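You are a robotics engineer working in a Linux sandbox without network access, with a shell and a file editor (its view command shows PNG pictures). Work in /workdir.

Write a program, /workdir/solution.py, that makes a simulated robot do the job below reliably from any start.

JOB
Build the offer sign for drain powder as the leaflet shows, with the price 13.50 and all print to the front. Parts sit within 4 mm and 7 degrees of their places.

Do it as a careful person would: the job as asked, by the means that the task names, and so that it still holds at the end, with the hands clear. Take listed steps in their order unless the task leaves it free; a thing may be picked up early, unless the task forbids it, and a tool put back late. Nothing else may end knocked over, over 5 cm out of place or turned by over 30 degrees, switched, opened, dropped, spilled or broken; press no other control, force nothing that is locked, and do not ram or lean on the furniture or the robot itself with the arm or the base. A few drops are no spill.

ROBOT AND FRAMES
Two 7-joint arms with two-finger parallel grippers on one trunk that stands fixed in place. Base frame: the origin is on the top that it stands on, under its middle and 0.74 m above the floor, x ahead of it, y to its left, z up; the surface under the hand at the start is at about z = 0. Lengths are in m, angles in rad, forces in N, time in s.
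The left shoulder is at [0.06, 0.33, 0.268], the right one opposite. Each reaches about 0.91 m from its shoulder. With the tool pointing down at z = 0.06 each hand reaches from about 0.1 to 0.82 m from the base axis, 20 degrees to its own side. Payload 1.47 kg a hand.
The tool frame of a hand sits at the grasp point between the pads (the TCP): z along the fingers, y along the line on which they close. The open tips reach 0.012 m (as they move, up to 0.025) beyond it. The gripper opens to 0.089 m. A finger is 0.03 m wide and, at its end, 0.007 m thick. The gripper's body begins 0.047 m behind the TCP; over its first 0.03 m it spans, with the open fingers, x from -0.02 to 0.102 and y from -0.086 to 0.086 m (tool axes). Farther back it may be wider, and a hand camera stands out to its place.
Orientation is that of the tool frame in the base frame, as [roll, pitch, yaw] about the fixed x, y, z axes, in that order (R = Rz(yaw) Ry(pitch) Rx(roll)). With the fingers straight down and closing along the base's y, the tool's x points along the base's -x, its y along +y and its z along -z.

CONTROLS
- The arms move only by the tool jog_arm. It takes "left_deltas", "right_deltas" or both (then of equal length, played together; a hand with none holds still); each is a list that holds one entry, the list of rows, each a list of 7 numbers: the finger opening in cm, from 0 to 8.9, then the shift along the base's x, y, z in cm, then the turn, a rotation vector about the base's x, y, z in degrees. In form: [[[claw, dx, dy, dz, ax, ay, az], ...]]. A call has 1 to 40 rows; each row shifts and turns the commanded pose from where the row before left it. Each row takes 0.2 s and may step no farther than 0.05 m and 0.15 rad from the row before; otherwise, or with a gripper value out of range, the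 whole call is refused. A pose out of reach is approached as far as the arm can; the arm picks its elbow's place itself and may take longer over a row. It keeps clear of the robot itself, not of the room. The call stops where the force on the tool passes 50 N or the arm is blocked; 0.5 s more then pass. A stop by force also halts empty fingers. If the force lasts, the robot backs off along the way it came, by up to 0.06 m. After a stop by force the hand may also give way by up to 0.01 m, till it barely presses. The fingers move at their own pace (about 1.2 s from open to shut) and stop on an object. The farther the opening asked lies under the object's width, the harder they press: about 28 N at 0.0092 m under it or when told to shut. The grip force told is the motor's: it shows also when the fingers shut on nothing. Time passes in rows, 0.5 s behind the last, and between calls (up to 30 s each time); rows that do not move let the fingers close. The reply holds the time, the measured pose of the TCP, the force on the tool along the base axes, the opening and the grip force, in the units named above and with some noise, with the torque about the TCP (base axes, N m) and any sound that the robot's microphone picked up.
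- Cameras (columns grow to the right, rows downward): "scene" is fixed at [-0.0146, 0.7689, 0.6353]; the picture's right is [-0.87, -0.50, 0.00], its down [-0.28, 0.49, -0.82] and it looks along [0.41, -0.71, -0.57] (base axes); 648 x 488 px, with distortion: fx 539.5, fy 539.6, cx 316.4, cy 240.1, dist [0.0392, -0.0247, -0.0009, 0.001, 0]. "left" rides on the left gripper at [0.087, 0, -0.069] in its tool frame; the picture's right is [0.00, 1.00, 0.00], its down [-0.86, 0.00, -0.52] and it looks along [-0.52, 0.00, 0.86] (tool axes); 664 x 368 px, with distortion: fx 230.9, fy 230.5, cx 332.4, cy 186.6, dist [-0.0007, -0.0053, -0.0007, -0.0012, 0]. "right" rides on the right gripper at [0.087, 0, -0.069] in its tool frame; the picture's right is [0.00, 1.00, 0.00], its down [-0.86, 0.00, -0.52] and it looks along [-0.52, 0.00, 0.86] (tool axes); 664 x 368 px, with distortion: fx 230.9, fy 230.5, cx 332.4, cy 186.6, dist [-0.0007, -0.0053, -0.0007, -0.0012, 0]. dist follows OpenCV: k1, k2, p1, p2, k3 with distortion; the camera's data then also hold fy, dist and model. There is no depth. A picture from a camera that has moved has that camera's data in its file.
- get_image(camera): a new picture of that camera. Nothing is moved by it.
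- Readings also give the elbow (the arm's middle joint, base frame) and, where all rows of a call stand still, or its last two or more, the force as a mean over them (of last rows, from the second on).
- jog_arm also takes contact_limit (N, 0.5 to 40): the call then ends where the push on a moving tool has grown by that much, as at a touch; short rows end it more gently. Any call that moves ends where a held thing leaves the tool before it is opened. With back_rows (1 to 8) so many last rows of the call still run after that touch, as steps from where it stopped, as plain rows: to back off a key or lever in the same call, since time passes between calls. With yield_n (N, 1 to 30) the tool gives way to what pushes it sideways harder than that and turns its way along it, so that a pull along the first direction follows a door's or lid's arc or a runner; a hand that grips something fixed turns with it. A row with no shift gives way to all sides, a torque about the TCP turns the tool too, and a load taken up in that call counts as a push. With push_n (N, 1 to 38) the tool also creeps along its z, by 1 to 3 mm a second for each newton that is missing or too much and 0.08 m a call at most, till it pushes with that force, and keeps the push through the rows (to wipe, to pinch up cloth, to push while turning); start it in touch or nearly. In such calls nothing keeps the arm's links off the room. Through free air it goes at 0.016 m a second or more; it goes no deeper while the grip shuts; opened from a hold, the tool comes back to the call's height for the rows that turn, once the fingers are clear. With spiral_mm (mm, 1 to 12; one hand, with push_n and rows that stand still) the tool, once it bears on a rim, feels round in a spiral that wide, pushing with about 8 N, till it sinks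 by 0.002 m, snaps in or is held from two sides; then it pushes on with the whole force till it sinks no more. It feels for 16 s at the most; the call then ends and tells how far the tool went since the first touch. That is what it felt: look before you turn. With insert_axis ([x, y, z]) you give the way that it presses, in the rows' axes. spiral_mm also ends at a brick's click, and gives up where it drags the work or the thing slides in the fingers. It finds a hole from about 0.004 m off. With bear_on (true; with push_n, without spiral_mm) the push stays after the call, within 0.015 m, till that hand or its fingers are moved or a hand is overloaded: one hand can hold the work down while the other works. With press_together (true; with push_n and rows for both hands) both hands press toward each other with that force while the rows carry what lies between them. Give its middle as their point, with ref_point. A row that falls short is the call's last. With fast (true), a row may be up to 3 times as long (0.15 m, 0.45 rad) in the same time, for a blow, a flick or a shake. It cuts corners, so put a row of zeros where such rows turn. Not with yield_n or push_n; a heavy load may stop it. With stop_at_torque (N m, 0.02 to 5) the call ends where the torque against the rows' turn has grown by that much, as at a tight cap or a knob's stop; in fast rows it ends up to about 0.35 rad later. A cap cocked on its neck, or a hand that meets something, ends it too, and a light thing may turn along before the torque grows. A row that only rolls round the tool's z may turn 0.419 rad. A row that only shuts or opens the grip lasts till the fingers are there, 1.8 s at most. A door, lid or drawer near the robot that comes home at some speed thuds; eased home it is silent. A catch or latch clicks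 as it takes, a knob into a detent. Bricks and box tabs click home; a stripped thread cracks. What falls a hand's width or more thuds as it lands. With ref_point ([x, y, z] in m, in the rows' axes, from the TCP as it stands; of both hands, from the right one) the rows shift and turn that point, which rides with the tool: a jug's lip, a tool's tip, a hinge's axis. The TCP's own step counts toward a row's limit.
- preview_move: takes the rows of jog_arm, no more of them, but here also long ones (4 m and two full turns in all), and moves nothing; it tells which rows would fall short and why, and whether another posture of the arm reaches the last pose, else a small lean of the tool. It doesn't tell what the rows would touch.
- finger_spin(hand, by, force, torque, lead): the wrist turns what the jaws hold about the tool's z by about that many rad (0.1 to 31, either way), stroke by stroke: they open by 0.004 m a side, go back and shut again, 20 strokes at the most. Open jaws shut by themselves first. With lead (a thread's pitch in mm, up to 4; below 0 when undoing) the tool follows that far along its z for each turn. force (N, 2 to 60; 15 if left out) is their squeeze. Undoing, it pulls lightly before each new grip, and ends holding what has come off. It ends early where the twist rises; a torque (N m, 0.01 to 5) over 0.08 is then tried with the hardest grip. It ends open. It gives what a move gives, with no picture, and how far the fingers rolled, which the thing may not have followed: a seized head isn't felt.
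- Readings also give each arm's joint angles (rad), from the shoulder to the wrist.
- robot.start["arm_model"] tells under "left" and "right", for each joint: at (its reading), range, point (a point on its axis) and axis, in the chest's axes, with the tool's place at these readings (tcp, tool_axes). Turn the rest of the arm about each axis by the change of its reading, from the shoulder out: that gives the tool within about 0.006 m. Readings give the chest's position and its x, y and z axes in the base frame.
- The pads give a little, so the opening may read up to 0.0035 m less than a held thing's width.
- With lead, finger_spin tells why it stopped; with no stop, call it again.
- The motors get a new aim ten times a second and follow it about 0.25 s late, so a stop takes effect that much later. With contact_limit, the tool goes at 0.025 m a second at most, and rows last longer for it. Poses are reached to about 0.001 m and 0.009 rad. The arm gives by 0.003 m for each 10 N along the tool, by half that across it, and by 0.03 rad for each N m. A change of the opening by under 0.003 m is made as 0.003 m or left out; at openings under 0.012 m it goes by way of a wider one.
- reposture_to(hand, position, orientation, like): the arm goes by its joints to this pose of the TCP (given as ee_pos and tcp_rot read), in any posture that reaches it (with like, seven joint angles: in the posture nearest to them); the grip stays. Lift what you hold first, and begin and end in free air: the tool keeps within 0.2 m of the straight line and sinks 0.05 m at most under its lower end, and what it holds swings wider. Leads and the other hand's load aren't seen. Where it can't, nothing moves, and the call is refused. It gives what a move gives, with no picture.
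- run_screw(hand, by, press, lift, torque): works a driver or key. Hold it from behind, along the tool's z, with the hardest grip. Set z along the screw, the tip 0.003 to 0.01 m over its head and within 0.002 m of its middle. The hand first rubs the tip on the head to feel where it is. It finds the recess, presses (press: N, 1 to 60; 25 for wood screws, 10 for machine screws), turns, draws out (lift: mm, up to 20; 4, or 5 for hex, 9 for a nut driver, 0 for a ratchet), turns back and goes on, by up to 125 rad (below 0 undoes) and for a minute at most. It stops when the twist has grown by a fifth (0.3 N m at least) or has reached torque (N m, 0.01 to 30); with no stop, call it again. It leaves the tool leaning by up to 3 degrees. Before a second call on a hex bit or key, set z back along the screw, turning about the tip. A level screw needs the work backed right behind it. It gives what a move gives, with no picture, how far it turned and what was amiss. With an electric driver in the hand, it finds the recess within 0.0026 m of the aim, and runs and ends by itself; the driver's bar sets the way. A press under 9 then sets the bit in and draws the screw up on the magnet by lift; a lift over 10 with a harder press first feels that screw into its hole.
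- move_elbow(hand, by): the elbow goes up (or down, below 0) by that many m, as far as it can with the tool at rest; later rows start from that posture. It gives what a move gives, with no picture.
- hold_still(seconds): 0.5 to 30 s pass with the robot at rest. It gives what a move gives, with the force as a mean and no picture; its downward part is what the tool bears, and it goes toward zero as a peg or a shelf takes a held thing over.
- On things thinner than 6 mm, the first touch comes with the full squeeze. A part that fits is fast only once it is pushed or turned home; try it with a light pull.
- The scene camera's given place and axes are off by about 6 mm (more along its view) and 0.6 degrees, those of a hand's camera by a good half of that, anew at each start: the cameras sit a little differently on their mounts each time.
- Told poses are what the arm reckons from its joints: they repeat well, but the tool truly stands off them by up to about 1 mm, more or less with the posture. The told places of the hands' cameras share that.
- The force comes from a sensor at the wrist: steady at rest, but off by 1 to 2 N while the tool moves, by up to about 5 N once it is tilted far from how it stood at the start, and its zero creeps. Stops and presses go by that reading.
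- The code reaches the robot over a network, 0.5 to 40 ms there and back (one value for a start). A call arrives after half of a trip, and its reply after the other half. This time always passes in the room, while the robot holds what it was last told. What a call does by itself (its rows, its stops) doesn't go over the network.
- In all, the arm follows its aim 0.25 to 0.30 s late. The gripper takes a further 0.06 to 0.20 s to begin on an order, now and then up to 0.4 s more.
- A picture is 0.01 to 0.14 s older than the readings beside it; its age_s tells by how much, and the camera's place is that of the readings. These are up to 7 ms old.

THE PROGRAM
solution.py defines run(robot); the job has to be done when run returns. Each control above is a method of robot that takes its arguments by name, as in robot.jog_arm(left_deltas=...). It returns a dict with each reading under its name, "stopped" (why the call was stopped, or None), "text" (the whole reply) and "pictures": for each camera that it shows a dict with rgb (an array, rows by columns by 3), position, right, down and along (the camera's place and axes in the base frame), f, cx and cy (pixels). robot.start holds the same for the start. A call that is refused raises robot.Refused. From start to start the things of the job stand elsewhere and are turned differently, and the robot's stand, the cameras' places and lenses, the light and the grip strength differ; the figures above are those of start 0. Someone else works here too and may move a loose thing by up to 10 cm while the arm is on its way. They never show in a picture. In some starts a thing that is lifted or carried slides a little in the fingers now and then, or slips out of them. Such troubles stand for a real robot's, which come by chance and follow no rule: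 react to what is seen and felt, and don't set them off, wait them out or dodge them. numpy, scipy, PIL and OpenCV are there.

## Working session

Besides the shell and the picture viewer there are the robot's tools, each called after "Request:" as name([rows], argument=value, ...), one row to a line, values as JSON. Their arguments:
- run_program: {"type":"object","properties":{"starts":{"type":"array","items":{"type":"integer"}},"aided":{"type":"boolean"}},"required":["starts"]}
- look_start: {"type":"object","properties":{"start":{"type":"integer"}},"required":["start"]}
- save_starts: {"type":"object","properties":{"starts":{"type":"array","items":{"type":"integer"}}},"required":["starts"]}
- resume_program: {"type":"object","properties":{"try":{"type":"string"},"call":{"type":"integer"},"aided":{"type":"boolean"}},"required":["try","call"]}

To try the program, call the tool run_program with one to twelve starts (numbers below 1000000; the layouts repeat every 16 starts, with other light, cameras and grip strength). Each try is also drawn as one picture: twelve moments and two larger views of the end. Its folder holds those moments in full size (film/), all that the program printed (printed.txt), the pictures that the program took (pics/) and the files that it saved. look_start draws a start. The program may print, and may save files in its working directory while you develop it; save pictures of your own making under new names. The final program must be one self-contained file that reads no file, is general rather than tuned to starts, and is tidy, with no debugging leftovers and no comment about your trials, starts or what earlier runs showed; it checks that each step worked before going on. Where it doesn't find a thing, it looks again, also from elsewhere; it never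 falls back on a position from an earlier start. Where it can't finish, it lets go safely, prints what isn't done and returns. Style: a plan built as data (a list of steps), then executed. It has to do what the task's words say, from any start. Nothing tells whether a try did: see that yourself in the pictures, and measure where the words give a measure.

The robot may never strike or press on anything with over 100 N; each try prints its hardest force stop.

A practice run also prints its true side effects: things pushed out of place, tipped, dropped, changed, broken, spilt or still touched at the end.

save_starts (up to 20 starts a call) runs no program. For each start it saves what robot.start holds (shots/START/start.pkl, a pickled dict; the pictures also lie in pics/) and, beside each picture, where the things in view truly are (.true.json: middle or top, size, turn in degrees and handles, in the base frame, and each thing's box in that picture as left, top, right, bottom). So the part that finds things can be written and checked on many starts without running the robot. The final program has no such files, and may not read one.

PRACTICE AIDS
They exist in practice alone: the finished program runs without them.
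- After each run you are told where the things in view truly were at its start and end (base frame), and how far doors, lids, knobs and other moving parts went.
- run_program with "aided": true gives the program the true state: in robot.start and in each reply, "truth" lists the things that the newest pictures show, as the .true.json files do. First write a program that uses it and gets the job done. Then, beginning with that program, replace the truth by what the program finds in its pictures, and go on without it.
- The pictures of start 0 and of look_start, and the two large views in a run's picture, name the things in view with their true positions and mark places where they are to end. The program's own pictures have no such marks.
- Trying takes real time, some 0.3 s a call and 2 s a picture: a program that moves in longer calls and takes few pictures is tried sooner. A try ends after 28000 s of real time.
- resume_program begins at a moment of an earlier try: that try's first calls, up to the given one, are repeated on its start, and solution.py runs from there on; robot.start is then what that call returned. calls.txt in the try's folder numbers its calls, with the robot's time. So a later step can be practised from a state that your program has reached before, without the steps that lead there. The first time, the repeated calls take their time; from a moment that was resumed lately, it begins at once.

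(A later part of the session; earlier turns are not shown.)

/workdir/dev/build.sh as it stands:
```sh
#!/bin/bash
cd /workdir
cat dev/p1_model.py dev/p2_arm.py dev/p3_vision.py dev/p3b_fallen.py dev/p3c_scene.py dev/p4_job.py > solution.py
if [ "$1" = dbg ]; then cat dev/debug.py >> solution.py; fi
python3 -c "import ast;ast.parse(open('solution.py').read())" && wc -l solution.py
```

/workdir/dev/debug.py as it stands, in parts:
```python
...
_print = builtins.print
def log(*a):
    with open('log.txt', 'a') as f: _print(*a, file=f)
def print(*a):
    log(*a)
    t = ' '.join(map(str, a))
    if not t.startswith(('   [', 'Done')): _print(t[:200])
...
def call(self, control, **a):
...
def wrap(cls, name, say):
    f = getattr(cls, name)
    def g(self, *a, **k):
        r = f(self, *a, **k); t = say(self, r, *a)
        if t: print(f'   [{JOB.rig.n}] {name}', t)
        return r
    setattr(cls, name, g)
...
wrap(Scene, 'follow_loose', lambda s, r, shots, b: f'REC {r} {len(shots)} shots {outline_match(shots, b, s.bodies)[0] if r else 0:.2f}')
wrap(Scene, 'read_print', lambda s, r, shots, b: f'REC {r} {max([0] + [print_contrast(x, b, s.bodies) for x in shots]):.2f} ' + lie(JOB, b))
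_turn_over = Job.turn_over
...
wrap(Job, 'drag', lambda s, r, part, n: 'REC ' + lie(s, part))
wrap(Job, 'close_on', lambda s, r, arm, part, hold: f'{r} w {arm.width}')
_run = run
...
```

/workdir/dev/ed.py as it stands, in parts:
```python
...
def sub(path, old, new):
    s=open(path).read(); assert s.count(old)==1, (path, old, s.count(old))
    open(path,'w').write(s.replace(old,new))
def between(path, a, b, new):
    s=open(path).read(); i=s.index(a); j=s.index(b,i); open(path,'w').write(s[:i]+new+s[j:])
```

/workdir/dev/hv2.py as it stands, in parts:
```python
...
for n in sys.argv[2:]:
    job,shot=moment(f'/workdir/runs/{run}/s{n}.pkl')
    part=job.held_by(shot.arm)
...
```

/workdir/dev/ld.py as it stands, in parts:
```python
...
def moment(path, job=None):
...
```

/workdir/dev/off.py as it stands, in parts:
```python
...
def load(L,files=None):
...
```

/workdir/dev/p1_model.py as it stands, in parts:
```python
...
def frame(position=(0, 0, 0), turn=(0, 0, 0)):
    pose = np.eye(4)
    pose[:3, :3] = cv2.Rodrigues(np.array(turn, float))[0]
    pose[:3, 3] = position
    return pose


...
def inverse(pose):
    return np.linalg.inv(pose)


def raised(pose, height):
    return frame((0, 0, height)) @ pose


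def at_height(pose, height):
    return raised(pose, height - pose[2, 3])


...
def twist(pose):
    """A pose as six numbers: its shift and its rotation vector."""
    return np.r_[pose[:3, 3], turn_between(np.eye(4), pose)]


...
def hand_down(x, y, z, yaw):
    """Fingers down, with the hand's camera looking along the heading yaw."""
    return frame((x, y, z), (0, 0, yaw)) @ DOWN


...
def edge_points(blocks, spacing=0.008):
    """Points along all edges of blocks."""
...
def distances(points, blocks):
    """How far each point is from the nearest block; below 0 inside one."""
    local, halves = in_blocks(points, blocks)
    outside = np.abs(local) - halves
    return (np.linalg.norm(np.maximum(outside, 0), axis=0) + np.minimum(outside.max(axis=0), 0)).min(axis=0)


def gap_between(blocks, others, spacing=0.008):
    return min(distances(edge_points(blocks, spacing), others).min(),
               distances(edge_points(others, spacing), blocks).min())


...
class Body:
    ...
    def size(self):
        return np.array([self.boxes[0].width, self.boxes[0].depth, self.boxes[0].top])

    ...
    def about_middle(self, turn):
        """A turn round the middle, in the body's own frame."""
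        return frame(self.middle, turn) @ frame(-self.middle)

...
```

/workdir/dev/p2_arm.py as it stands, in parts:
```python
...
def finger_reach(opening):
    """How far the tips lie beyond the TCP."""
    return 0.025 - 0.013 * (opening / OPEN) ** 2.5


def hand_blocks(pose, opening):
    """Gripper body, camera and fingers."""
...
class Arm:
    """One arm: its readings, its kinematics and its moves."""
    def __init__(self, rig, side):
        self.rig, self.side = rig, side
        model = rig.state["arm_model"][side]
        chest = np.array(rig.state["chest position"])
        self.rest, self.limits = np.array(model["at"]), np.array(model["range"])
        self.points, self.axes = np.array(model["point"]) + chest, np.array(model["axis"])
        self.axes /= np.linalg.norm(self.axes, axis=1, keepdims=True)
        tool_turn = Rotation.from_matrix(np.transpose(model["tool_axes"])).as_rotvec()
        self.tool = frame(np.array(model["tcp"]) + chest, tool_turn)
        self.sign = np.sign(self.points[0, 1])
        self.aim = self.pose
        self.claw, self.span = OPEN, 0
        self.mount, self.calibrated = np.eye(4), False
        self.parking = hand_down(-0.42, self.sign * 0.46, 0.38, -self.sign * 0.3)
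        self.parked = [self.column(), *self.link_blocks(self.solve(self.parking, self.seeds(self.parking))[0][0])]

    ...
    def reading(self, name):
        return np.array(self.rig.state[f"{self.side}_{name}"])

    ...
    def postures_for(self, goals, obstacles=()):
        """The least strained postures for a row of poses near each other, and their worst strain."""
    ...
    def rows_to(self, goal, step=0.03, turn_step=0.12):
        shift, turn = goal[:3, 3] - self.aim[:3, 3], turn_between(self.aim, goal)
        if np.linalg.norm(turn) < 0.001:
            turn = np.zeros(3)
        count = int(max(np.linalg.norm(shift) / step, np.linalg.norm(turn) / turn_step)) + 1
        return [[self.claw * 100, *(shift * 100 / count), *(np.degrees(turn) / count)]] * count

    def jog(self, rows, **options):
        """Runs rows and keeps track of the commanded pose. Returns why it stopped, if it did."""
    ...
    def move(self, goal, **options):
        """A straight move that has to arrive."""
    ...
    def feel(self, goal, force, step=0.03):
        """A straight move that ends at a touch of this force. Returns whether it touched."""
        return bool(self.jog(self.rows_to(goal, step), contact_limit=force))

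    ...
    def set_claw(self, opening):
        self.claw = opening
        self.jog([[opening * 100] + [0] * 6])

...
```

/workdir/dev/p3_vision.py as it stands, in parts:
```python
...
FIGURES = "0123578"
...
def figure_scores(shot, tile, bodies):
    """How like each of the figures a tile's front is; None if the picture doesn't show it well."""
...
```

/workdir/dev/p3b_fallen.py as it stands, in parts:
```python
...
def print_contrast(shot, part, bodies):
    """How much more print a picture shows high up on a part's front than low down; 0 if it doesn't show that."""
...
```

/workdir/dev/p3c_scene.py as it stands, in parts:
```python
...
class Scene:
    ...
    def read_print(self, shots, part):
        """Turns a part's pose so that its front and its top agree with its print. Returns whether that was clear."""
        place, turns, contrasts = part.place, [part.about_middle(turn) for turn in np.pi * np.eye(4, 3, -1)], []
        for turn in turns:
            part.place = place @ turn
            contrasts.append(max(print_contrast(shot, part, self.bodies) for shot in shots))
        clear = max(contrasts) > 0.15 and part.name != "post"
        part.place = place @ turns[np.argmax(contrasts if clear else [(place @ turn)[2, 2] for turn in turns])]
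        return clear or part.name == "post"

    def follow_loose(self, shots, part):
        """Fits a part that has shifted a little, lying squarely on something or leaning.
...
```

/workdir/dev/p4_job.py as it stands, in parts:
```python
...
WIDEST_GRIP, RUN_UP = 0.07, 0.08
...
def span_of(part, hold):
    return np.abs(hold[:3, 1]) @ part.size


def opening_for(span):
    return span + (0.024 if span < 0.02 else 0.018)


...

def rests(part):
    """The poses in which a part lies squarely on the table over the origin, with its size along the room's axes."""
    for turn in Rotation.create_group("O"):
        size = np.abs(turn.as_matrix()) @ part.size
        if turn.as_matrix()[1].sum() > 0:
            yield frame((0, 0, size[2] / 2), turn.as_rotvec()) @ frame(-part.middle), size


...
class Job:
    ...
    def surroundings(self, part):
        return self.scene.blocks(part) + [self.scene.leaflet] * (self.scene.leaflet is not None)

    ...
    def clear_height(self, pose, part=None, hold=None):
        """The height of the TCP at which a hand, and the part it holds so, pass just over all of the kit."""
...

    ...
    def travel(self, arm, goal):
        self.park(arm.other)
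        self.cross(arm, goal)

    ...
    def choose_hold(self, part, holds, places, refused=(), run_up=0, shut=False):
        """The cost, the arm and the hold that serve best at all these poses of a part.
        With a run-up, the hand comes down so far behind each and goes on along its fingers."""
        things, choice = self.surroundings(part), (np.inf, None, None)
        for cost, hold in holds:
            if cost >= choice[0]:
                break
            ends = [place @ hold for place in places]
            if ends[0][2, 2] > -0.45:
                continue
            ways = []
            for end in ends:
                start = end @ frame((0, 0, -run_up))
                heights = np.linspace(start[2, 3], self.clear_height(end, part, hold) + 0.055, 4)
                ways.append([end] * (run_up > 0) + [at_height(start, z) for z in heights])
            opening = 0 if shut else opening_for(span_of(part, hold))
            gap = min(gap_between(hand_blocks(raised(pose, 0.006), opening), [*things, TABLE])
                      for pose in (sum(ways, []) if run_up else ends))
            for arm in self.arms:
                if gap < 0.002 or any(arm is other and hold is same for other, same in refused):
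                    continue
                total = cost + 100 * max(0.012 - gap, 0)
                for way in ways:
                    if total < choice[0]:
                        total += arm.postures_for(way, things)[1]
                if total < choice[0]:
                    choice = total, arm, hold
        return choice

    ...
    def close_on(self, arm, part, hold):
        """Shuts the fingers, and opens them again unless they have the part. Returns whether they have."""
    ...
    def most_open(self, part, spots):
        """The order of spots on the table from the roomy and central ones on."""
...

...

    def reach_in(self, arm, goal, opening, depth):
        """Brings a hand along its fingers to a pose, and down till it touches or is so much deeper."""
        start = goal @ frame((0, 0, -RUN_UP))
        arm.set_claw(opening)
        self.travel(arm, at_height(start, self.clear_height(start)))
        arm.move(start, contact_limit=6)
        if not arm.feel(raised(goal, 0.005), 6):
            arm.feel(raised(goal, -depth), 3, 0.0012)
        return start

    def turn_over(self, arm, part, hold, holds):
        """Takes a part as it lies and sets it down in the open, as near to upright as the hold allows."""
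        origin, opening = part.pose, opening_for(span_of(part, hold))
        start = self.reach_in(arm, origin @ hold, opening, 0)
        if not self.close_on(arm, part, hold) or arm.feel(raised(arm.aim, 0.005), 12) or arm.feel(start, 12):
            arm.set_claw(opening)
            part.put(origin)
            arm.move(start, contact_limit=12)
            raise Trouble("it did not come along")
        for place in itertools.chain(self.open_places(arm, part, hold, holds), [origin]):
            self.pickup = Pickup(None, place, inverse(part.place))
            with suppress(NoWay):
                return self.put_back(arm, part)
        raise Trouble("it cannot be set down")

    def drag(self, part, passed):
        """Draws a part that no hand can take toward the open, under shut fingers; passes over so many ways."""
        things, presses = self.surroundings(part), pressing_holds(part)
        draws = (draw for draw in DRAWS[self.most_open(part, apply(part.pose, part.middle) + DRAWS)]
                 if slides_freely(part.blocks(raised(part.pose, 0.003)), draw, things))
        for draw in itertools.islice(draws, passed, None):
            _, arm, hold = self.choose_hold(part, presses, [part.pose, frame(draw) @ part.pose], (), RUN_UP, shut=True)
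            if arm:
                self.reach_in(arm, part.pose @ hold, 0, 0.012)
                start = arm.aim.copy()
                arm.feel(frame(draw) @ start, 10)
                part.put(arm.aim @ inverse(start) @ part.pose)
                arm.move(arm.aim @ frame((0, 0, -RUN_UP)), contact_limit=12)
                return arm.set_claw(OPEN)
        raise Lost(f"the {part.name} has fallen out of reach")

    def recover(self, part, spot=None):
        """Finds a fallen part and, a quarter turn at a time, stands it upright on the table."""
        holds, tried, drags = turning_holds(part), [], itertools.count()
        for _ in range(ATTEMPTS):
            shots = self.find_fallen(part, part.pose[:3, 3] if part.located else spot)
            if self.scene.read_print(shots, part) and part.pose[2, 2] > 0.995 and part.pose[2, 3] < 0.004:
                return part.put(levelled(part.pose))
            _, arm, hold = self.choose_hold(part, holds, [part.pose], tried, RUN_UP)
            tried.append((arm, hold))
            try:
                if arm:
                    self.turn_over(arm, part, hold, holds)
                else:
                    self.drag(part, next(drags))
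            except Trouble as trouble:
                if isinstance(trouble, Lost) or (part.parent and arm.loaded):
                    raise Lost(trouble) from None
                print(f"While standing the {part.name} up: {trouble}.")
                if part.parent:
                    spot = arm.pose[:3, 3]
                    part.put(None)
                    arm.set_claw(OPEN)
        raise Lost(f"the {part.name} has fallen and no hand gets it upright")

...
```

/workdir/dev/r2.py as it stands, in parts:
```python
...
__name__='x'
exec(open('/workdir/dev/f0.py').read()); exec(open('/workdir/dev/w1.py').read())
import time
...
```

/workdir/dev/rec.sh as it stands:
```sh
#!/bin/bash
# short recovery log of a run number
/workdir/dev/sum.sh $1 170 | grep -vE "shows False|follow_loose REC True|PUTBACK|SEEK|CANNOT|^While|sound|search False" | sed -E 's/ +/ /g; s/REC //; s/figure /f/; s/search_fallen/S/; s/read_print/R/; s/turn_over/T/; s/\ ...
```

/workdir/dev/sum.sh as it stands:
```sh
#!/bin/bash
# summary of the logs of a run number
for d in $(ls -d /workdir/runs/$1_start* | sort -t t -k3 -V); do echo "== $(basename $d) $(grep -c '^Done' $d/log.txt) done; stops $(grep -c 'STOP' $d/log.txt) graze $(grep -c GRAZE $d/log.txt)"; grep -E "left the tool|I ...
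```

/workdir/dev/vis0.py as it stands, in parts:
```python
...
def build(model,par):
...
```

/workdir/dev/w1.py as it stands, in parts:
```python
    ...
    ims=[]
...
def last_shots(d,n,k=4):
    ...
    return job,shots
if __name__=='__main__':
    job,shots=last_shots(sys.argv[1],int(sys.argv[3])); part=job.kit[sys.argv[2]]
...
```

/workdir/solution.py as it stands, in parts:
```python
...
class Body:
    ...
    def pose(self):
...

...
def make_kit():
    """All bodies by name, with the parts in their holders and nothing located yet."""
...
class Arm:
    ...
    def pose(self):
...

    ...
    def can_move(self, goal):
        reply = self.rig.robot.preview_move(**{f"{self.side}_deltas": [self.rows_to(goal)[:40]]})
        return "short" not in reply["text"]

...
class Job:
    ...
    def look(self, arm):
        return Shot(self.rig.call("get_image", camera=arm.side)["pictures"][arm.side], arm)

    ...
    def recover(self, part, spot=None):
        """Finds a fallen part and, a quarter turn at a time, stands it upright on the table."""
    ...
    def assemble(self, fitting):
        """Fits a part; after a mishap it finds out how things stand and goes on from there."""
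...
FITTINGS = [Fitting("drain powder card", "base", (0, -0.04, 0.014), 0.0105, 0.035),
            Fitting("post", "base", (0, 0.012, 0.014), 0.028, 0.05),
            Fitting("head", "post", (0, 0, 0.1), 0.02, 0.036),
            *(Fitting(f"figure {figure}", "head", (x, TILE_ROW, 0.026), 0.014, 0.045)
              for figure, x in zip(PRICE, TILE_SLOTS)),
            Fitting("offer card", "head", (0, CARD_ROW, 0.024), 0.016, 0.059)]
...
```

```bash
cd /workdir && cat > dev/resume.py <<'EOF'
# resume.py [-x extra.py] RUN:N:part ... : dbg build that restores the job from the last picture <= N and recovers + fits the part
import sys, glob, os, pickle, base64, zlib, subprocess
args=sys.argv[1:]; extra=''
if args[0]=='-x': extra=open(args[1]).read(); args=args[2:]
states=[]
for a in args:
    run,n,part=a.split(':'); d=f'/workdir/runs/{run}'
    fs=sorted(glob.glob(d+'/s*.pkl'),key=lambda f:int(os.path.basename(f)[1:-4]))
    k=max(i for i,f in enumerate(fs) if int(os.path.basename(f)[1:-4])<=int(n))
    calls=[l.split() for l in open(d+'/calls.txt')]
    gi=[c for c in calls if c[-1]=='get_image']; gi=gi[len(gi)-len(fs):]
    s=pickle.load(open(fs[k],'rb')); s.pop('pic'); s['state'].pop('truth',None); s['part']=part.replace('_',' ')
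    states.append(s); call=int(gi[k][0])-1
    while [c for c in calls if c[0]==str(call)][0][-1] in('get_image','preview_move'): call-=1
    print(run,'call',call,'t',s['state']['t'])
subprocess.run(['/workdir/dev/build.sh','dbg'])
open('/workdir/solution.py','a').write(f'''
import base64, zlib
STATES = pickle.loads(zlib.decompress(base64.b64decode({base64.b64encode(zlib.compress(pickle.dumps(states)))!r})))
def body(job, part):
    job.recover(part, part.pose[:3, 3] if part.located else job.arms[0].pose[:3, 3])
    job.assemble(next(f for f in FITTINGS if f.part == part.name))
{extra}
def run(robot):
    global PLAN
    s = min(STATES, key=lambda s: sum(np.abs(np.subtract(s['state'][k], robot.start[k])).sum() for k in ('left_ee_pos', 'right_ee_pos', 't')))
    robot.start = {{**s['state'], **robot.start}}
    def restore(job):
        fresh = make_kit(); job.kit.clear()
        for name, boxes, slots, par, place in s['kit']:
            twin = fresh.get(name) or make_kit()['tile 0' if name.startswith('figure ') else 'product card 0']
            twin.name = name; job.kit[name] = twin
        for name, boxes, slots, par, place in s['kit']:
            b = job.kit[name]; b.place = place; b.parent = None if par is None else job.rig.arms.get(par) or job.kit[par]
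        job.scene.leaflet = s['leaflet']; job.scene.wobbly = [job.kit[n] for n in s['wobbly']]
        for a in job.arms: a.mount, a.calibrated = s['mounts'][a.side]
        body(job, job.kit[s['part']])
    PLAN = [('resumed', restore, ())]
    try: _run(robot)
    except Exception as e:
        import traceback; log('Stopped CRASH', traceback.format_exc()); _print('CRASH', repr(e)[:150])
''')
EOF
cat dev/ed.py; dev/rec.sh 035 | cut -c1-130 | awk '/^==/{p=($0 ~ /start(1|3|4|10) /)} p' | head -90
```

```text
A='/workdir/dev/p2_arm.py'; J='/workdir/dev/p4_job.py'; S='/workdir/dev/p3c_scene.py'; V='/workdir/dev/p3_vision.py'; M='/workdir/dev/p1_model.py'; F='/workdir/dev/p3b_fallen.py'; D='/workdir/dev/debug.py'
def sub(path, old, new):
    s=open(path).read(); assert s.count(old)==1, (path, old, s.count(old))
    open(path,'w').write(s.replace(old,new))
def between(path, a, b, new):
    s=open(path).read(); i=s.index(a); j=s.index(b,i); open(path,'w').write(s[:i]+new+s[j:])
== 035_start1 5 done; stops 24 graze 3
 [279] S NOT FOUND
 [291] S NOT FOUND
 [303] S NOT FOUND
 [316] S f1 at [576 498 16] up [-1 0 0] err [-1.2 1.2 -0.3] tilt 93/90
 [336] R False 0.00 f1 at [577 498 16] up [-1 0 0] err [-0.9 1.3 -0.2] tilt 90/90
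 [336] T left w5 pitch 60 left 0
 [386] R True 0.44 f1 at [219 -121 33] up [0 0 -1] err [-0.3 -0.2 0] tilt 180/180
 [386] T left w5 pitch 30 left 1
 [410] SPLIT 1 [1.5 -0.1 0.1 2 -0.5 1.2 -1.3] [1.6 0 0.1 2.1 -0.8 1.3 0.4]
 [411] SPLIT 1 [1.5 0 0.1 2.1 -0.8 1.3 0.4] [1.7 0 0 2.1 -1.1 1.4 2.1]
 [451] R True 0.16 f1 at [220 -119 16] up [1 0 0] err [0.3 0.1 -0.1] tilt 90/90
 [451] T left w5 pitch 45 left 0
 [511] R True 0.24 f1 at [220 -121 33] up [0 0 -1] err [0 -0.1 0.2] tilt 180/0
 [511] T left w5 pitch 30 left 1
 [570] R True 0.18 f1 at [221 -119 17] up [-1 0 0] err [0.2 -0.8 0] tilt 90/90
 [570] T left w5 pitch 45 left 0
 [593] SPLIT 1 [1.6 0 0.1 2 -0.8 1.4 2] [1.6 0 0.1 2 -0.8 1.4 0.4]
 [594] SPLIT 1 [1.6 0 0.1 2 -0.8 1.4 0.4] [1.6 -0.1 0 2.1 -0.8 1.3 -1.2]
 [630] R True 0.20 f1 at [219 -120 33] up [0 0 1] err [-0.3 -0.1 0] tilt 0/1
 [739] S NOT FOUND
 [759] S NOT FOUND
 [779] S NOT FOUND
 [808] S NOT FOUND
 [828] S NOT FOUND
 [855] S NOT FOUND
 [875] S f3 at [401 426 12] up [0.6 0.8 0] err [-0.6 0.7 0.5] tilt 91/90
 [895] R False 0.00 f3 at [401 426 12] up [-0.6 0.8 0] err [-0.8 0.6 0] tilt 90/90
 [895] T left w66 pitch 37 left 1
 [905] close_on False w 0.0845
 [928] R True 0.87 f3 at [397 425 12] up [-0.6 -0.8 0] err [6.5 13 0.1] tilt 89/90
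 [928] T left w66 pitch 37 left 1
 [938] close_on False w 0.0838
 [962] R False 0.00 f3 at [389 414 12] up [-0.6 0.8 0] err [-0.3 0.5 0] tilt 90/90
 [962] T left w66 pitch 39 left 1
 [972] close_on False w 0.0838
 [996] R False 0.00 f3 at [384 408 12] up [-0.6 0.8 0] err [-0.2 1.3 -0.5] tilt 90/90
 [996] T left w66 pitch 15 left 1
 [1006] close_on False w 0.0835
 [1030] R False 0.00 f3 at [385 407 12] up [0.6 0.8 0] err [0.2 0.4 0.9] tilt 90/90
 [1030] T left w66 pitch 13 left 1
 [1040] close_on False w 0.0838
 [1064] R False 0.00 f3 at [386 408 11] up [-0.6 0.8 0] err [-0.6 0.8 -0.1] tilt 90/90
 [1064] T left w66 pitch 9 left 1
 [1073] jog_arm STOP stopped in row 1 (left hand): the held thing left the tool; the commanded p [0.2 1 0.9] [397 402 38] w 0.0 t 
 [1074] close_on False w 0.0838
== 035_start3 4 done; stops 8 graze 0
 [265] S f1 at [327 322 5.2] up [-0.1 1 0.1] err [-0.5 -1 2.2] tilt 86/90
 [293] R True 0.29 f1 at [327 323 2.7] up [-0.1 -1 0] err [-0.4 0.8 -0.3] tilt 90/90
 [293] T left w34 pitch 46 left 0
 [303] close_on False w 0.0517
== 035_start4 4 done; stops 9 graze 2
 [163] follow_held False 0.98 head err [0 0.8 -0.3] yaw 0.3 tilt 0
 [255] S f1 at [383 288 20] up [-0.1 1 0] err [-0.5 -0.3 -0.2] tilt 92/90
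 [274] R False 0.00 f1 at [383 288 20] up [0 1 0] err [-0.3 -0.4 -0.6] tilt 90/90
 [274] T left w34 pitch 25 left 1
 [285] close_on False w 0.0515
 [308] R False 0.00 f1 at [384 288 20] up [0 1 0] err [-0.6 -0.8 -0.7] tilt 90/90
 [308] T left w34 pitch 25 left 1
 [318] close_on False w 0.0521
 [340] R False 0.00 f1 at [384 288 20] up [0 1 0] err [-0.3 -1 -0.8] tilt 90/90
 [351] drag f1 at [464 149 20] up [0 1 0] err [79 -139 -0.8] tilt 90/90
== 035_start10 4 done; stops 6 graze 0
 [238] S f1 at [211 317 5.1] up [-0.2 1 0] err [-1.1 -2.4 2.1] tilt 92/90
 [253] R True 0.23 f1 at [212 319 2.3] up [0 -1 0] err [-0.5 -0.7 -0.7] tilt 90/90
 [253] T right w34 pitch 45 left 0
 [273] close_on False w 0.0515
 [299] R True 0.27 f1 at [212 319 2.1] up [0 -1 0] err [-0.3 -0.6 -0.9] tilt 90/90
 [299] T right w34 pitch 60 left 0
 [320] close_on False w 0.0515
 [348] R True 0.24 f1 at [212 319 2.2] up [0 -1 0] err [-0.6 -0.8 -0.8] tilt 90/90
 [348] T right w34 pitch 60 left 0
 [366] close_on False w 0.0515
 [393] R True 0.25 f1 at [212 318 2.1] up [0 -1 0] err [-0.4 -1.1 -0.9] tilt 90/90
 [393] T left w34 pitch 45 left 0
 [405] close_on False w 0.0515
 [425] R True 0.24 f1 at [212 319 2.1] up [0 -1 0] err [-0.5 -0.9 -0.9] tilt 90/90
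 [425] T right w34 pitch 60 left 0
 [444] close_on False w 0.0515
 [470] R True 0.23 f1 at [212 319 2.1] up [0 -1 0] err [-0.6 -1 -0.9] tilt 90/90
 [470] T right w34 pitch 0 left 1
 [483] SPLIT 1 [1.3 0.8 0 0.7 0 1.6 0.2] [1.3 0.8 0 0.9 0 1.5 0.2]
 [484] SPLIT 0 [1.3 0.8 0 0.7 0 1.6 0.2] [1.3 0.8 0 0.8 0 1.5 0.2]
 [485] SPLIT 0 [1.3 0.8 0 0.8 0 1.5 0.2] [1.3 0.8 0 0.9 0 1.5 0.2]
 [486] NOWAY right [212 321 233] [0 0 -1] the right arm finds no way: it found no way there; nothing moved [211 320 251]
 [486] NOWAY right [212 321 233] [0 0 -1] the right arm finds no way: it found no way there; nothing moved [211 320 251]
 [486] NOWAY right [212 319 198] [0 0 -1] the right arm finds no way: it found no way there; nothing moved [211 320 251]
 [510] R True 0.26 f1 at [212 319 2.1] up [0 -1 0] err [-0.4 -0.9 -0.9] tilt 90/90
 [510] T right w34 pitch 0 left 1
 [524] SPLIT 1 [1.1 0.9 0.8 0.7 -0.6 1.7 -2.7] [1 0.9 0.8 0.8 -0.6 1.6 -2.7]
```

```bash
cd /workdir && cat > /tmp/x1.py <<'EOF'
def body(job, part):
    arm = job.rig.arms['left']
    spots = np.mgrid[0.3:0.5:0.04, 0:0.41:0.04, 0:1].reshape(3, -1).T
    spot = spots[job.most_open(part, spots)[0]]
    log('spot', spot * 1000, distances([spot], job.surroundings(part)) * 1000)
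    for pitch in (0, 25, 45, 60, -25, -45):
        p = np.radians(pitch)
        best = min(((arm.postures_for([g := hand_down(*spot[:2], 0.045, yaw) @ frame(turn=(0, p, 0)), raised(g, .2)], job.surroundings(part))[1] + 100 * max(.03 - gap_between(hand_blocks(g, .08), job.surroundings(part)), 0), k, g) for k, yaw in enumerate(np.radians(np.arange(0, 360, 30)))))
        g = best[2]
        if not np.isfinite(best[0]): log('skip', pitch); continue
        job.travel(arm, at_height(g, 0.25)); arm.move(g, contact_limit=6)
        for op in (0, .052, .084):
            arm.set_claw(op)
            arm.feel(at_height(g, 0), 3, 0.0012)
            z = arm.pose[2, 3]; f = arm.reading('wrist_force'); job.rig.call('hold_still', seconds=.5)
            log('TOUCH', pitch, op, 'z', round(z * 1000, 1), 'model', round(1000 * (arm.pose[2, 3] - edge_points(hand_blocks(arm.pose, op), 1)[:, 2].min()), 1), f, arm.reading('wrist_force'))
            arm.move(g)
EOF
python3 dev/resume.py -x /tmp/x1.py 035_start10:253:figure_1
```

```text
1967 solution.py
035_start10 call 256 t 374.1
```

Request:
resume_program(try="035_start10", call=256)

```text
start 10: the program ran to its end; ended at 626 s after 108 calls; force stops 0; side effects: none; picture: runs/037_start10/film.png
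truly, at the start (base frame, m): sign post middle [0.237, 0.15, 0.066], turned -62.0 degrees; sign head middle [0.181, -0.197, 0.02], turned 105.0 degrees; figure one tile middle [0.44, 0.294, 0.038], turned -72.0 degrees; figure three tile middle [0.424, 0.346, 0.038], turned -72.0 degrees; figure five tile middle [0.349, 0.35, 0.038], turned -72.0 degrees; figure zero tile middle [0.398, 0.196, 0.038], turned -72.0 degrees; offer card middle [0.42, -0.27, 0.067], turned -106.0 degrees; drain powder card middle [0.378, -0.164, 0.036], turned -106.0 degrees; figure seven tile middle [0.457, 0.243, 0.038], turned -72.0 degrees; figure eight tile middle [0.365, 0.299, 0.038], turned -72.0 degrees; figure two tile middle [0.382, 0.247, 0.038], turned -72.0 degrees; figure holder middle [0.407, 0.284, 0.009], turned -72.0 degrees; leaflet middle [0.653, 0.072, 0.133], turned -81.0 degrees; post holder middle [0.237, 0.15, 0.015], turned -62.0 degrees; sign base middle [0.32, 0.0, 0.021], turned -90.0 degrees; card holder middle [0.395, -0.231, 0.011], turned -106.0 degrees
truly, at the end (base frame, m): sign head middle [0.332, 0.0, 0.134], turned -90.0 degrees; figure one tile middle [0.213, 0.32, 0.003], turned 155.0 degrees; figure three tile middle [0.424, 0.346, 0.038], turned -72.0 degrees; figure five tile middle [0.349, 0.35, 0.038], turned -72.0 degrees; figure zero tile middle [0.398, 0.196, 0.038], turned -72.0 degrees; offer card middle [0.42, -0.27, 0.067], turned -106.0 degrees; drain powder card middle [0.28, 0.0, 0.04], turned -90.0 degrees
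```

```bash
cd /workdir && grep -E "spot|TOUCH|skip|Stopped" runs/037_start10/log.txt
```

```text
spot [460.   0.   0.] [86.1]
TOUCH 0 0 z 24.5 model 25.0 [-0.1 -0.3 -0.1] [-0.2 -0.2 -0.1]
TOUCH 0 0.052 z 22.6 model 21.7 [ 0.  -0.1  0.1] [ 0.1  0.  -0.1]
TOUCH 0 0.084 z 14.1 model 13.8 [ 0.6 -0.2 -0.1] [ 0.1 -0.3 -0.2]
TOUCH 25 0 z 28.5 model 29.4 [-0.2 -0.1  0.4] [-0.2 -0.3  0.3]
TOUCH 25 0.052 z 26.8 model 26.4 [-0.1 -0.5  0.3] [-0.1 -0.3 -0.1]
TOUCH 25 0.084 z 19.4 model 19.2 [ 0.  -0.5  0.4] [ 0.1 -0.4  0.4]
TOUCH 45 0 z 28.0 model 29.0 [-0.8 -0.8 -0.6] [-0.8 -0.7 -0.7]
TOUCH 45 0.052 z 26.6 model 26.6 [-0.8 -0.8 -0.7] [-1.  -0.6 -0.8]
TOUCH 45 0.084 z 20.7 model 21.1 [-0.6 -0.7 -0.6] [-0.7 -0.4 -0.7]
TOUCH 60 0 z 25.5 model 26.4 [-1.1 -0.8 -0.8] [-1.  -0.8 -1. ]
TOUCH 60 0.052 z 24.4 model 24.8 [-1.2 -0.4 -0.3] [-1.1 -0.8 -1. ]
TOUCH 60 0.084 z 20.4 model 21.0 [-0.8 -0.4 -1. ] [-0.8 -0.7 -1. ]
TOUCH -25 0 z 28.4 model 29.4 [0.2 0.1 0.1] [0.3 0.1 0. ]
TOUCH -25 0.052 z 26.9 model 26.4 [0.  0.3 0.1] [ 0.3  0.2 -0.3]
TOUCH -25 0.084 z 19.4 model 19.2 [-0.1  0.3  0. ] [ 0.1  0.2 -0.2]
TOUCH -45 0 z 28.1 model 40.2 [-0.7 -0.9 -0.9] [-0.9 -0.9 -0.9]
TOUCH -45 0.052 z 26.5 model 40.2 [-0.7 -0.8 -0.8] [-0.6 -0.8 -1.1]
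TOUCH -45 0.084 z 21.2 model 40.2 [-0.7 -0.9 -1.1] [-0.8 -1.1 -0.7]
```

```bash
cd /workdir && cat > /tmp/a.py <<'EOF'
exec(open('/workdir/dev/ld.py').read())
job,s=moment('runs/035_start10/s253.pkl')
np.set_printoptions(precision=2)
print(job.arms[0].limits.T)
import glob
J=[]
for f in glob.glob('runs/0[23][09]_start*/s*.pkl')[::3]:
    d=pickle.load(open(f,'rb')); J.append(d['state'][d['side']+'_joint angles'])
J=np.array(J); print(len(J)); print(np.percentile(J,[0,1,5,50,95,99,100],axis=0))
EOF
python3 /tmp/a.py
cat > /tmp/b.py <<'EOF'
exec(open('/workdir/dev/w1.py').read())
import re
np.set_printoptions(precision=0)
for d in sorted(glob.glob('runs/03[345]_start*')):
    for l in open(d+'/log.txt'):
        m=re.match(r'\s+\[(\d+)\] read_print REC (\w+) (\S+) (figure \d) at .* up (\[.*?\]).*tilt (\S+)',l)
        if m:
            job,shots=last_shots(d,int(m[1])); part=job.kit[m[4]]
            if not part.located or not job.scene.follow_loose(shots,part): print('lost'); continue
            place=part.place; out=[]
            for t in np.pi*np.eye(4,3,-1):
                part.place=place@part.about_middle(t)
                sc=[figure_scores(s,part,job.scene.bodies) for s in shots]
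                out.append((max([-9]+[100*x[FIGURES.index(m[4][-1])] for x in sc if x is not None]), part.pose[2,2], part.pose[2,1]))
            out=np.array(out)
            print(d[5:],m[1],m[4][-1],m[3],out[:,0],'zup',out[out[:,0].argmax(),1:],m[6])
EOF
python3 /tmp/b.py
```

```text
[[-3.05 -2.02 -3.05 -0.05 -3.05 -1.66 -3.05]
 [ 3.05  2.06  3.05  3.16  3.05  3.11  3.05]]
686
[[-0.99 -1.59 -0.4   0.99 -0.71  0.33 -2.92]
 [-0.7  -1.04 -0.06  1.2  -0.32  0.47 -2.51]
 [-0.34 -0.67 -0.02  1.45 -0.12  0.56 -2.25]
 [ 0.86 -0.16  0.02  2.31  0.    1.   -0.15]
 [ 1.33  0.64  0.11  2.85  0.19  1.65  2.68]
 [ 1.63  0.84  0.37  2.97  0.61  1.69  2.75]
 [ 1.68  1.1   0.79  3.08  0.97  1.77  2.84]]Traceback (most recent call last):
  File "/tmp/b.py", line 1, in <module>
    exec(open('/workdir/dev/w1.py').read())
    ~~~~^^^^^^^^^^^^^^^^^^^^^^^^^^^^^^^^^^^
  File "<string>", line 15, in <module>
IndexError: list index out of range
```

```bash
cd /workdir && sed -i "s/^if __name__=='__main__':/if sys.argv[0].endswith('w1.py'):/" dev/w1.py && python3 /tmp/b.py
```

```text
034_start8 466 1 0.33 [-9. 77. -9. 55.] zup [ 0. -1.] 89/90
035_start1 336 1 0.00 [-8. 45. -6. 75.] zup [-0.  0.] 90/90
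035_start1 386 1 0.44 [65. 23. 88. 24.] zup [-1.  0.] 180/180
035_start1 451 1 0.16 [76. -9. 46. -9.] zup [-0.  0.] 90/90
035_start1 511 1 0.24 [86. 19. 64. 21.] zup [1. 0.] 180/0
035_start1 570 1 0.18 [-9. 78. -4. 51.] zup [0. 0.] 90/90
035_start1 630 1 0.20 [86. 19. 63. 12.] zup [ 1. -0.] 0/1
035_start1 895 3 0.00 [-9. 22. -9. 36.] zup [-0. -1.] 90/90
035_start1 928 3 0.87 [-9. 36. -9.  7.] zup [ 0. -1.] 89/90
035_start1 962 3 0.00 [43. -9. 32. -9.] zup [-0. -1.] 90/90
035_start1 996 3 0.00 [-9. 44. -9. 23.] zup [-0. -1.] 90/90
035_start1 1030 3 0.00 [-9. 45. -9. 25.] zup [ 0. -1.] 90/90
035_start1 1064 3 0.00 [-9. 23. -9. 44.] zup [-0. -1.] 90/90
035_start10 253 1 0.23 [-9. 93. -9. 65.] zup [ 0. -1.] 90/90
035_start10 299 1 0.27 [85. -9. 60. -9.] zup [-0. -1.] 90/90
035_start10 348 1 0.24 [84. -9. 59. -9.] zup [-0. -1.] 90/90
035_start10 393 1 0.25 [85. -9. 60. -9.] zup [-0. -1.] 90/90
035_start10 425 1 0.24 [88. -9. 63. -9.] zup [-0. -1.] 90/90
035_start10 470 1 0.23 [85. -9. 58. -9.] zup [-0. -1.] 90/90
035_start10 510 1 0.26 [87. -9. 63. -9.] zup [-0. -1.] 90/90
035_start10 552 1 0.27 [88. -9. 62. -9.] zup [-0. -1.] 90/90
035_start10 592 1 0.26 [86. -9. 63. -9.] zup [-0. -1.] 90/90
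035_start10 636 1 0.27 [88. -9. 63. -9.] zup [-0. -1.] 89/90
035_start12 288 1 0.00 [-9. -1. -9. 18.] zup [-0. -1.] 90/90
035_start12 321 1 0.00 [-9. -6. -9. -4.] zup [ 0. -1.] 90/90
035_start3 293 1 0.29 [-9. 87. -9. 62.] zup [-0. -1.] 90/90
035_start4 274 1 0.00 [-9.  1. -9. 12.] zup [-0. -1.] 90/90
035_start4 308 1 0.00 [-9. 14. -9.  5.] zup [ 0. -1.] 90/90
035_start4 340 1 0.00 [-9.  6. -9. 13.] zup [ 0. -1.] 90/90
035_start8 282 1 0.29 [-9. 62. -9. 85.] zup [-0. -1.] 90/90
035_start8 333 1 0.36 [87. -9. 63. -9.] zup [-0. -1.] 90/90
035_start8 391 1 0.20 [87. 17. 65. 17.] zup [1. 0.] 2/1
035_start8 559 5 0.00 [-9. -9. -9. 27.] zup [-0. -1.] 90/90
```

```bash
cd /workdir && cp -r dev/p*.py /tmp/ && mkdir -p dev/old5 && cp dev/p[1-4]*.py dev/old5/ && cat > /tmp/e.py <<'EOF'
exec(open('/workdir/dev/ed.py').read())
sub(S,'''            contrasts.append(max(print_contrast(shot, part, self.bodies) for shot in shots))
''','''            contrasts.append(max(print_match(shot, part, self.bodies) for shot in shots))
''')
s=open(F).read()
s+='''

def print_match(shot, part, bodies):
    """How clearly a picture shows a part's print where its pose has it; about 0 or less if it doesn't."""
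    if not part.name.startswith("figure"):
        return print_contrast(shot, part, bodies)
    scores = figure_scores(shot, part, bodies)
    return 0 if scores is None else scores[FIGURES.index(part.name[-1])] - 0.5
'''
open(F,'w').write(s)
sub(D,"print_contrast(x, b","print_match(x, b")
sub(A,'''        self.points, self.axes =''','''        self.limits[5, 0] = 0  # The wrist is never flipped over.
        self.points, self.axes =''')
sub(J,'''def rests(part):''','''def alike(hold, other):
    off = twist(inverse(hold) @ other)
    return np.linalg.norm(off[:3]) < 0.025 and np.linalg.norm(off[3:]) < 0.1


def rests(part):''')
sub(J,"any(arm is other and hold is same for other, same in refused)","any(arm is other and alike(hold, same) for other, same in refused)")
between(J,"    def reach_in(","        if not self.close_on(arm, part, hold) or arm.feel(raised(arm.aim, 0.005)",'''    def reach_in(self, arm, goal, opening, depth):
        """Brings a hand along its fingers to a pose, and down till it touches or is so much deeper."""
        start = goal @ frame((0, 0, -RUN_UP))
        arm.set_claw(opening)
        self.travel(arm, at_height(start, self.clear_height(start)))
        arm.move(start, contact_limit=6)
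        return arm.feel(raised(goal, 0.008), 6) or arm.feel(raised(goal, -depth), 3, 0.0012)

    def turn_over(self, arm, part, hold, holds):
        """Takes a part as it lies and sets it down in the open, as near to upright as the hold allows."""
        origin, span = part.pose, span_of(part, hold)
        opening, start = opening_for(span), origin @ hold @ frame((0, 0, -RUN_UP))
        flat = part.size[np.abs(origin[2, :3]).argmax()] < 0.015
        if self.reach_in(arm, origin @ hold, opening, 0.008 * flat):
            # The tips come forward as they close.
            arm.move(arm.aim @ frame((0, 0, min(finger_reach(opening) - finger_reach(span) + 0.002, 0))))
''')
sub(J,'''                start = arm.aim.copy()
                arm.feel(frame(draw) @ start, 10)
''','''                start = arm.aim.copy()
                arm.jog(arm.rows_to(frame(draw) @ start, 0.006), push_n=4, insert_axis=[0, 0, -1])
''')
sub(J,'''                if arm:
                    self.turn_over(arm, part, hold, holds)
                else:
                    self.drag(part, next(drags))
''','''                if arm:
                    self.turn_over(arm, part, hold, holds)
                else:
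                    self.drag(part, next(drags))
                tried.clear()
''')
sub(D,"wrap(Job, 'close_on'","""_set_claw = Arm.set_claw
def set_claw(self, o):
    w = self.width; _set_claw(self, o)
    if o == 0 and w > .002 and self.width < w - .002: print(f'   [{self.rig.n}] shut {self.width} z {self.pose[2, 3]:.4f}', self.reading('wrist_force'))
Arm.set_claw = set_claw
wrap(Job, 'close_on'""")
EOF
python3 /tmp/e.py && python3 dev/resume.py 035_start10:253:figure_1 035_start3:293:figure_1 035_start4:274:figure_1 035_start12:288:figure_1 035_start1:895:figure_3
```

```text
1989 solution.py
035_start10 call 256 t 374.1
035_start3 call 296 t 453.7
035_start4 call 278 t 407.4
035_start12 call 291 t 420.4
035_start1 call 898 t 1486.9
```

Request:
resume_program(try="035_start10", call=256, aided=true)

```text
start 10: the program ran to its end; ended at 1069 s after 435 calls; force stops 0; side effects: none; picture: runs/038_start10/film.png
truly, at the start (base frame, m): sign post middle [0.237, 0.15, 0.066], turned -62.0 degrees; sign head middle [0.181, -0.197, 0.02], turned 105.0 degrees; figure one tile middle [0.44, 0.294, 0.038], turned -72.0 degrees; figure three tile middle [0.424, 0.346, 0.038], turned -72.0 degrees; figure five tile middle [0.349, 0.35, 0.038], turned -72.0 degrees; figure zero tile middle [0.398, 0.196, 0.038], turned -72.0 degrees; offer card middle [0.42, -0.27, 0.067], turned -106.0 degrees; drain powder card middle [0.378, -0.164, 0.036], turned -106.0 degrees; figure seven tile middle [0.457, 0.243, 0.038], turned -72.0 degrees; figure eight tile middle [0.365, 0.299, 0.038], turned -72.0 degrees; figure two tile middle [0.382, 0.247, 0.038], turned -72.0 degrees; figure holder middle [0.407, 0.284, 0.009], turned -72.0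 degrees; leaflet middle [0.653, 0.072, 0.133], turned -81.0 degrees; post holder middle [0.237, 0.15, 0.015], turned -62.0 degrees; sign base middle [0.32, 0.0, 0.021], turned -90.0 degrees; card holder middle [0.395, -0.231, 0.011], turned -106.0 degrees
truly, at the end (base frame, m): sign head middle [0.332, 0.0, 0.134], turned -90.0 degrees; figure one tile middle [0.323, 0.063, 0.173], turned -90.0 degrees; figure three tile middle [0.424, 0.346, 0.038], turned -72.0 degrees; figure five tile middle [0.349, 0.35, 0.038], turned -72.0 degrees; figure zero tile middle [0.398, 0.196, 0.038], turned -72.0 degrees; offer card middle [0.42, -0.27, 0.067], turned -106.0 degrees; drain powder card middle [0.28, 0.0, 0.04], turned -90.0 degrees
While standing the figure 1 up: it did not come along.
While standing the figure 1 up: it did not come along.
While standing the figure 1 up: it did not come along.
While standing the figure 1 up: the right arm finds no way: it found no way there; nothing moved.
While standing the figure 1 up: the right arm finds no way: it found no way there; nothing moved.
While standing the figure 1 up: the right hand fell short.
```

Request:
resume_program(try="035_start4", call=278, aided=true)

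```text
start 4: the program ran to its end; ended at 975 s after 337 calls; force stops 0; side effects: none; picture: runs/039_start4/film.png
truly, at the start (base frame, m): sign post middle [0.198, 0.133, 0.066], turned -128.0 degrees; sign head middle [0.135, -0.16, 0.02], turned 100.0 degrees; figure one tile middle [0.438, 0.345, 0.038], turned -94.0 degrees; figure three tile middle [0.441, 0.399, 0.038], turned -94.0 degrees; figure five tile middle [0.373, 0.431, 0.038], turned -94.0 degrees; figure zero tile middle [0.362, 0.27, 0.038], turned -94.0 degrees; offer card middle [0.431, -0.22, 0.067], turned -104.0 degrees; drain powder card middle [0.385, -0.116, 0.036], turned -104.0 degrees; figure eight tile middle [0.37, 0.377, 0.038], turned -94.0 degrees; figure two tile middle [0.366, 0.323, 0.038], turned -94.0 degrees; leaflet middle [0.634, 0.123, 0.133], turned -93.0 degrees; figure holder middle [0.403, 0.348, 0.009], turned -94.0 degrees; figure seven tile middle [0.434, 0.291, 0.038], turned -94.0 degrees; sign base middle [0.32, 0.1, 0.021], turned -90.0 degrees; card holder middle [0.404, -0.182, 0.011], turned -104.0 degrees; floor cleaner card middle [0.356, -0.232, 0.036], turned -104.0 degrees
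truly, at the end (base frame, m): sign post middle [0.332, 0.1, 0.074], turned 90.0 degrees; sign head middle [0.332, 0.1, 0.134], turned -90.0 degrees; figure one tile middle [0.323, 0.164, 0.173], turned -90.0 degrees; figure three tile middle [0.442, 0.399, 0.038], turned -94.0 degrees; figure five tile middle [0.374, 0.431, 0.038], turned -94.0 degrees; figure zero tile middle [0.363, 0.269, 0.038], turned -94.0 degrees; offer card middle [0.431, -0.22, 0.067], turned -104.0 degrees; drain powder card middle [0.281, 0.1, 0.04], turned -90.0 degrees
While standing the figure 1 up: it did not come along.
While standing the figure 1 up: the left arm was stopped: stopped (left hand): the held thing left the tool; the commanded pose is now the measured one.
```

Request:
resume_program(try="035_start12", call=291, aided=true)

```text
start 12: the program ran to its end; ended at 696 s after 161 calls; force stops 0; side effects: none; picture: runs/040_start12/film.png
truly, at the start (base frame, m): sign post middle [0.18, 0.173, 0.066], turned -99.0 degrees; sign head middle [0.175, -0.185, 0.02], turned 166.0 degrees; figure one tile middle [0.422, 0.398, 0.038], turned -72.0 degrees; figure three tile middle [0.405, 0.45, 0.038], turned -72.0 degrees; figure five tile middle [0.33, 0.453, 0.038], turned -72.0 degrees; figure zero tile middle [0.381, 0.299, 0.038], turned -72.0 degrees; offer card middle [0.486, -0.21, 0.067], turned -86.0 degrees; drain powder card middle [0.41, -0.124, 0.036], turned -86.0 degrees; figure eight tile middle [0.347, 0.402, 0.038], turned -72.0 degrees; figure seven tile middle [0.439, 0.347, 0.038], turned -72.0 degrees; figure two tile middle [0.364, 0.351, 0.038], turned -72.0 degrees; figure holder middle [0.389, 0.387, 0.009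], turned -72.0 degrees; sign base middle [0.32, 0.1, 0.021], turned -90.0 degrees; leaflet middle [0.658, 0.032, 0.133], turned -87.0 degrees; post holder middle [0.18, 0.173, 0.015], turned -99.0 degrees; card holder middle [0.449, -0.182, 0.011], turned -86.0 degrees
truly, at the end (base frame, m): sign post middle [0.332, 0.1, 0.074], turned 90.0 degrees; sign head middle [0.332, 0.1, 0.134], turned -90.0 degrees; figure one tile middle [0.323, 0.163, 0.173], turned -90.0 degrees; figure three tile middle [0.405, 0.45, 0.038], turned -72.0 degrees; figure five tile middle [0.33, 0.453, 0.038], turned -72.0 degrees; figure zero tile middle [0.381, 0.299, 0.038], turned -72.0 degrees; offer card middle [0.486, -0.21, 0.067], turned -86.0 degrees; drain powder card middle [0.28, 0.1, 0.04], turned -90.0 degrees
```

```bash
cd /workdir; sed -i 's/|close_on False"/|close_on False|shut "/' dev/sum.sh; for r in 038 039 040; do dev/rec.sh $r | cut -c1-130 | head -30; done
```

```text
== 038_start10 1 done; stops 6 graze 0
 [16] R True 0.37 f1 at [212 319 2.1] up [0 -1 0] err [-0.4 -0.8 -0.9] tilt 90/90
 [16] T right w34 pitch 60 left 0
 [36] shut 0.0 z 0.0544 [-0.8 -0.1 0.3]
 [37] close_on False w 0.0515
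 [63] R True 0.35 f1 at [212 319 2] up [0 -1 0] err [-0.3 -0.8 -1] tilt 90/90
 [63] T right w34 pitch 45 left 0
 [81] shut 0.0 z 0.0583 [-0.6 -0.1 0.4]
 [82] close_on False w 0.0515
 [108] R True 0.37 f1 at [212 319 2.3] up [0 -1 0] err [-0.5 -0.6 -0.7] tilt 90/90
 [108] T left w34 pitch 45 left 0
 [118] shut 0.0 z 0.0595 [0.8 0.6 -1.5]
 [119] close_on False w 0.0521
 [139] R True 0.37 f1 at [212 319 2.2] up [0 -1 0] err [-0.5 -0.9 -0.8] tilt 90/90
 [139] T right w34 pitch 0 left 1
 [152] SPLIT 1 [1.3 0.8 0 0.7 0 1.6 0.2] [1.3 0.8 0 0.9 0 1.5 0.2]
 [153] SPLIT 0 [1.3 0.8 0 0.7 0 1.6 0.2] [1.3 0.8 0 0.8 0 1.5 0.2]
 [154] SPLIT 0 [1.3 0.8 0 0.8 0 1.5 0.2] [1.3 0.8 0 0.9 0 1.5 0.2]
 [155] NOWAY right [212 321 234] [0 0 -1] the right arm finds no way: it found no way there; nothing moved [211 321 251]
 [155] NOWAY right [212 321 234] [0 0 -1] the right arm finds no way: it found no way there; nothing moved [211 321 251]
 [155] NOWAY right [212 319 198] [0 0 -1] the right arm finds no way: it found no way there; nothing moved [211 321 251]
 [179] R True 0.38 f1 at [212 319 2.2] up [0 -1 0] err [-0.4 -0.9 -0.8] tilt 90/90
 [179] T right w34 pitch 0 left 1
 [193] SPLIT 1 [1.1 0.9 0.8 0.7 -0.6 1.7 -2.8] [1 0.9 0.8 0.9 -0.6 1.6 -2.7]
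 [194] SPLIT 0 [1.1 0.9 0.8 0.7 -0.6 1.7 -2.8] [1 0.9 0.8 0.8 -0.6 1.6 -2.7]
 [195] SPLIT 0 [1 0.9 0.8 0.8 -0.6 1.6 -2.7] [1 0.9 0.8 0.9 -0.6 1.6 -2.7]
 [196] NOWAY right [214 321 233] [0 0 -1] the right arm finds no way: it found no way there; nothing moved [215 319 252]
 [196] NOWAY right [214 321 233] [0 0 -1] the right arm finds no way: it found no way there; nothing moved [215 319 252]
 [196] NOWAY right [212 319 198] [0 0 -1] the right arm finds no way: it found no way there; nothing moved [215 319 252]
 [221] R True 0.35 f1 at [212 319 2.1] up [0 -1 0] err [-0.4 -0.7 -0.9] tilt 90/90
== 039_start4 1 done; stops 10 graze 0
 [20] R False 0.00 f1 at [383 288 20] up [0 1 0] err [-0.2 -0.7 -0.8] tilt 90/90
 [20] T left w34 pitch 25 left 1
 [31] shut 0.0389 z 0.0462 [-6.2 2.1 5.4]
 [32] close_on False w 0.0515
 [55] R False 0.00 f1 at [384 288 20] up [0 1 0] err [-0.3 -0.8 -0.8] tilt 90/90
 [55] T left w66 pitch 0 left 1
 [64] shut 0.066 z 0.0378 [-3 0.8 6.4]
 [104] R False 0.00 f1 at [220 -122 2.6] up [0 1 0] err [-0.5 -1.8 -0.4] tilt 90/90
 [104] T right w34 pitch 45 left 0
 [115] shut 0.034 z 0.0281 [0.6 -0.2 4.2]
 [147] follow_loose False 4 shots 0.00
 [160] S f1 at [220 -85 2.9] up [0.2 1 0] err [-1 -1.7 -0.1] tilt 91/90
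 [180] R True 0.39 f1 at [220 -85 2.6] up [0 -1 0] err [-0.4 -1.6 -0.4] tilt 90/90
 [180] T left w34 pitch 0 left 1
 [200] shut 0.034 z 0.0247 [0 -0.9 4.2]
 [204] reposture_to STOP stopped (left hand): the held thing left the tool; the commanded pose is no [-1 0 1] [219 -109 269] w 0.0
 [227] S f1 at [221 -70 2.8] up [0 1 0] err [0.1 -1.6 -0.2] tilt 90/90
 [247] R True 0.37 f1 at [221 -70 2.4] up [0 -1 0] err [0.3 -1.5 -0.6] tilt 90/90
 [247] T right w34 pitch 45 left 0
 [257] shut 0.034 z 0.0281 [-0.6 0.7 3.6]
 [261] SPLIT 1 [1.3 0.2 0 1.6 -0.3 2 2.7] [1.3 0.1 0 1.8 -0.3 2 1.2]
 [262] SPLIT 1 [1.2 0.1 0.1 1.8 -0.3 2 1.2] [1.2 -0.1 0 2 -0.3 2 -0.4]
 [290] R True 0.35 f1 at [219 -120 33] up [0 0 1] err [-0.3 -1.7 0] tilt 0/0
 [311] shut 0.005 z 0.0463 [-0.8 0.2 1]
== 040_start12 1 done; stops 5 graze 0
 [21] R False 0.00 f1 at [374 208 2.1] up [0 1 0] err [-0.1 -0.5 -0.9] tilt 90/90
 [21] T left w66 pitch 25 left 1
 [30] shut 0.0659 z 0.0246 [-0.6 1.7 6.2]
 [71] R False 0.00 f1 at [261 -118 2.4] up [0 1 0] err [0.1 1.6 -0.6] tilt 90/90
 [71] T right w34 pitch 45 left 0
 [81] shut 0.0339 z 0.0285 [1.4 -1 4]
 [113] R True 0.38 f1 at [261 -118 32] up [0 0 1] err [0.2 1.3 -0.1] tilt 0/0
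 [135] shut 0.0048 z 0.0468 [-0.1 0.1 0.2]
```

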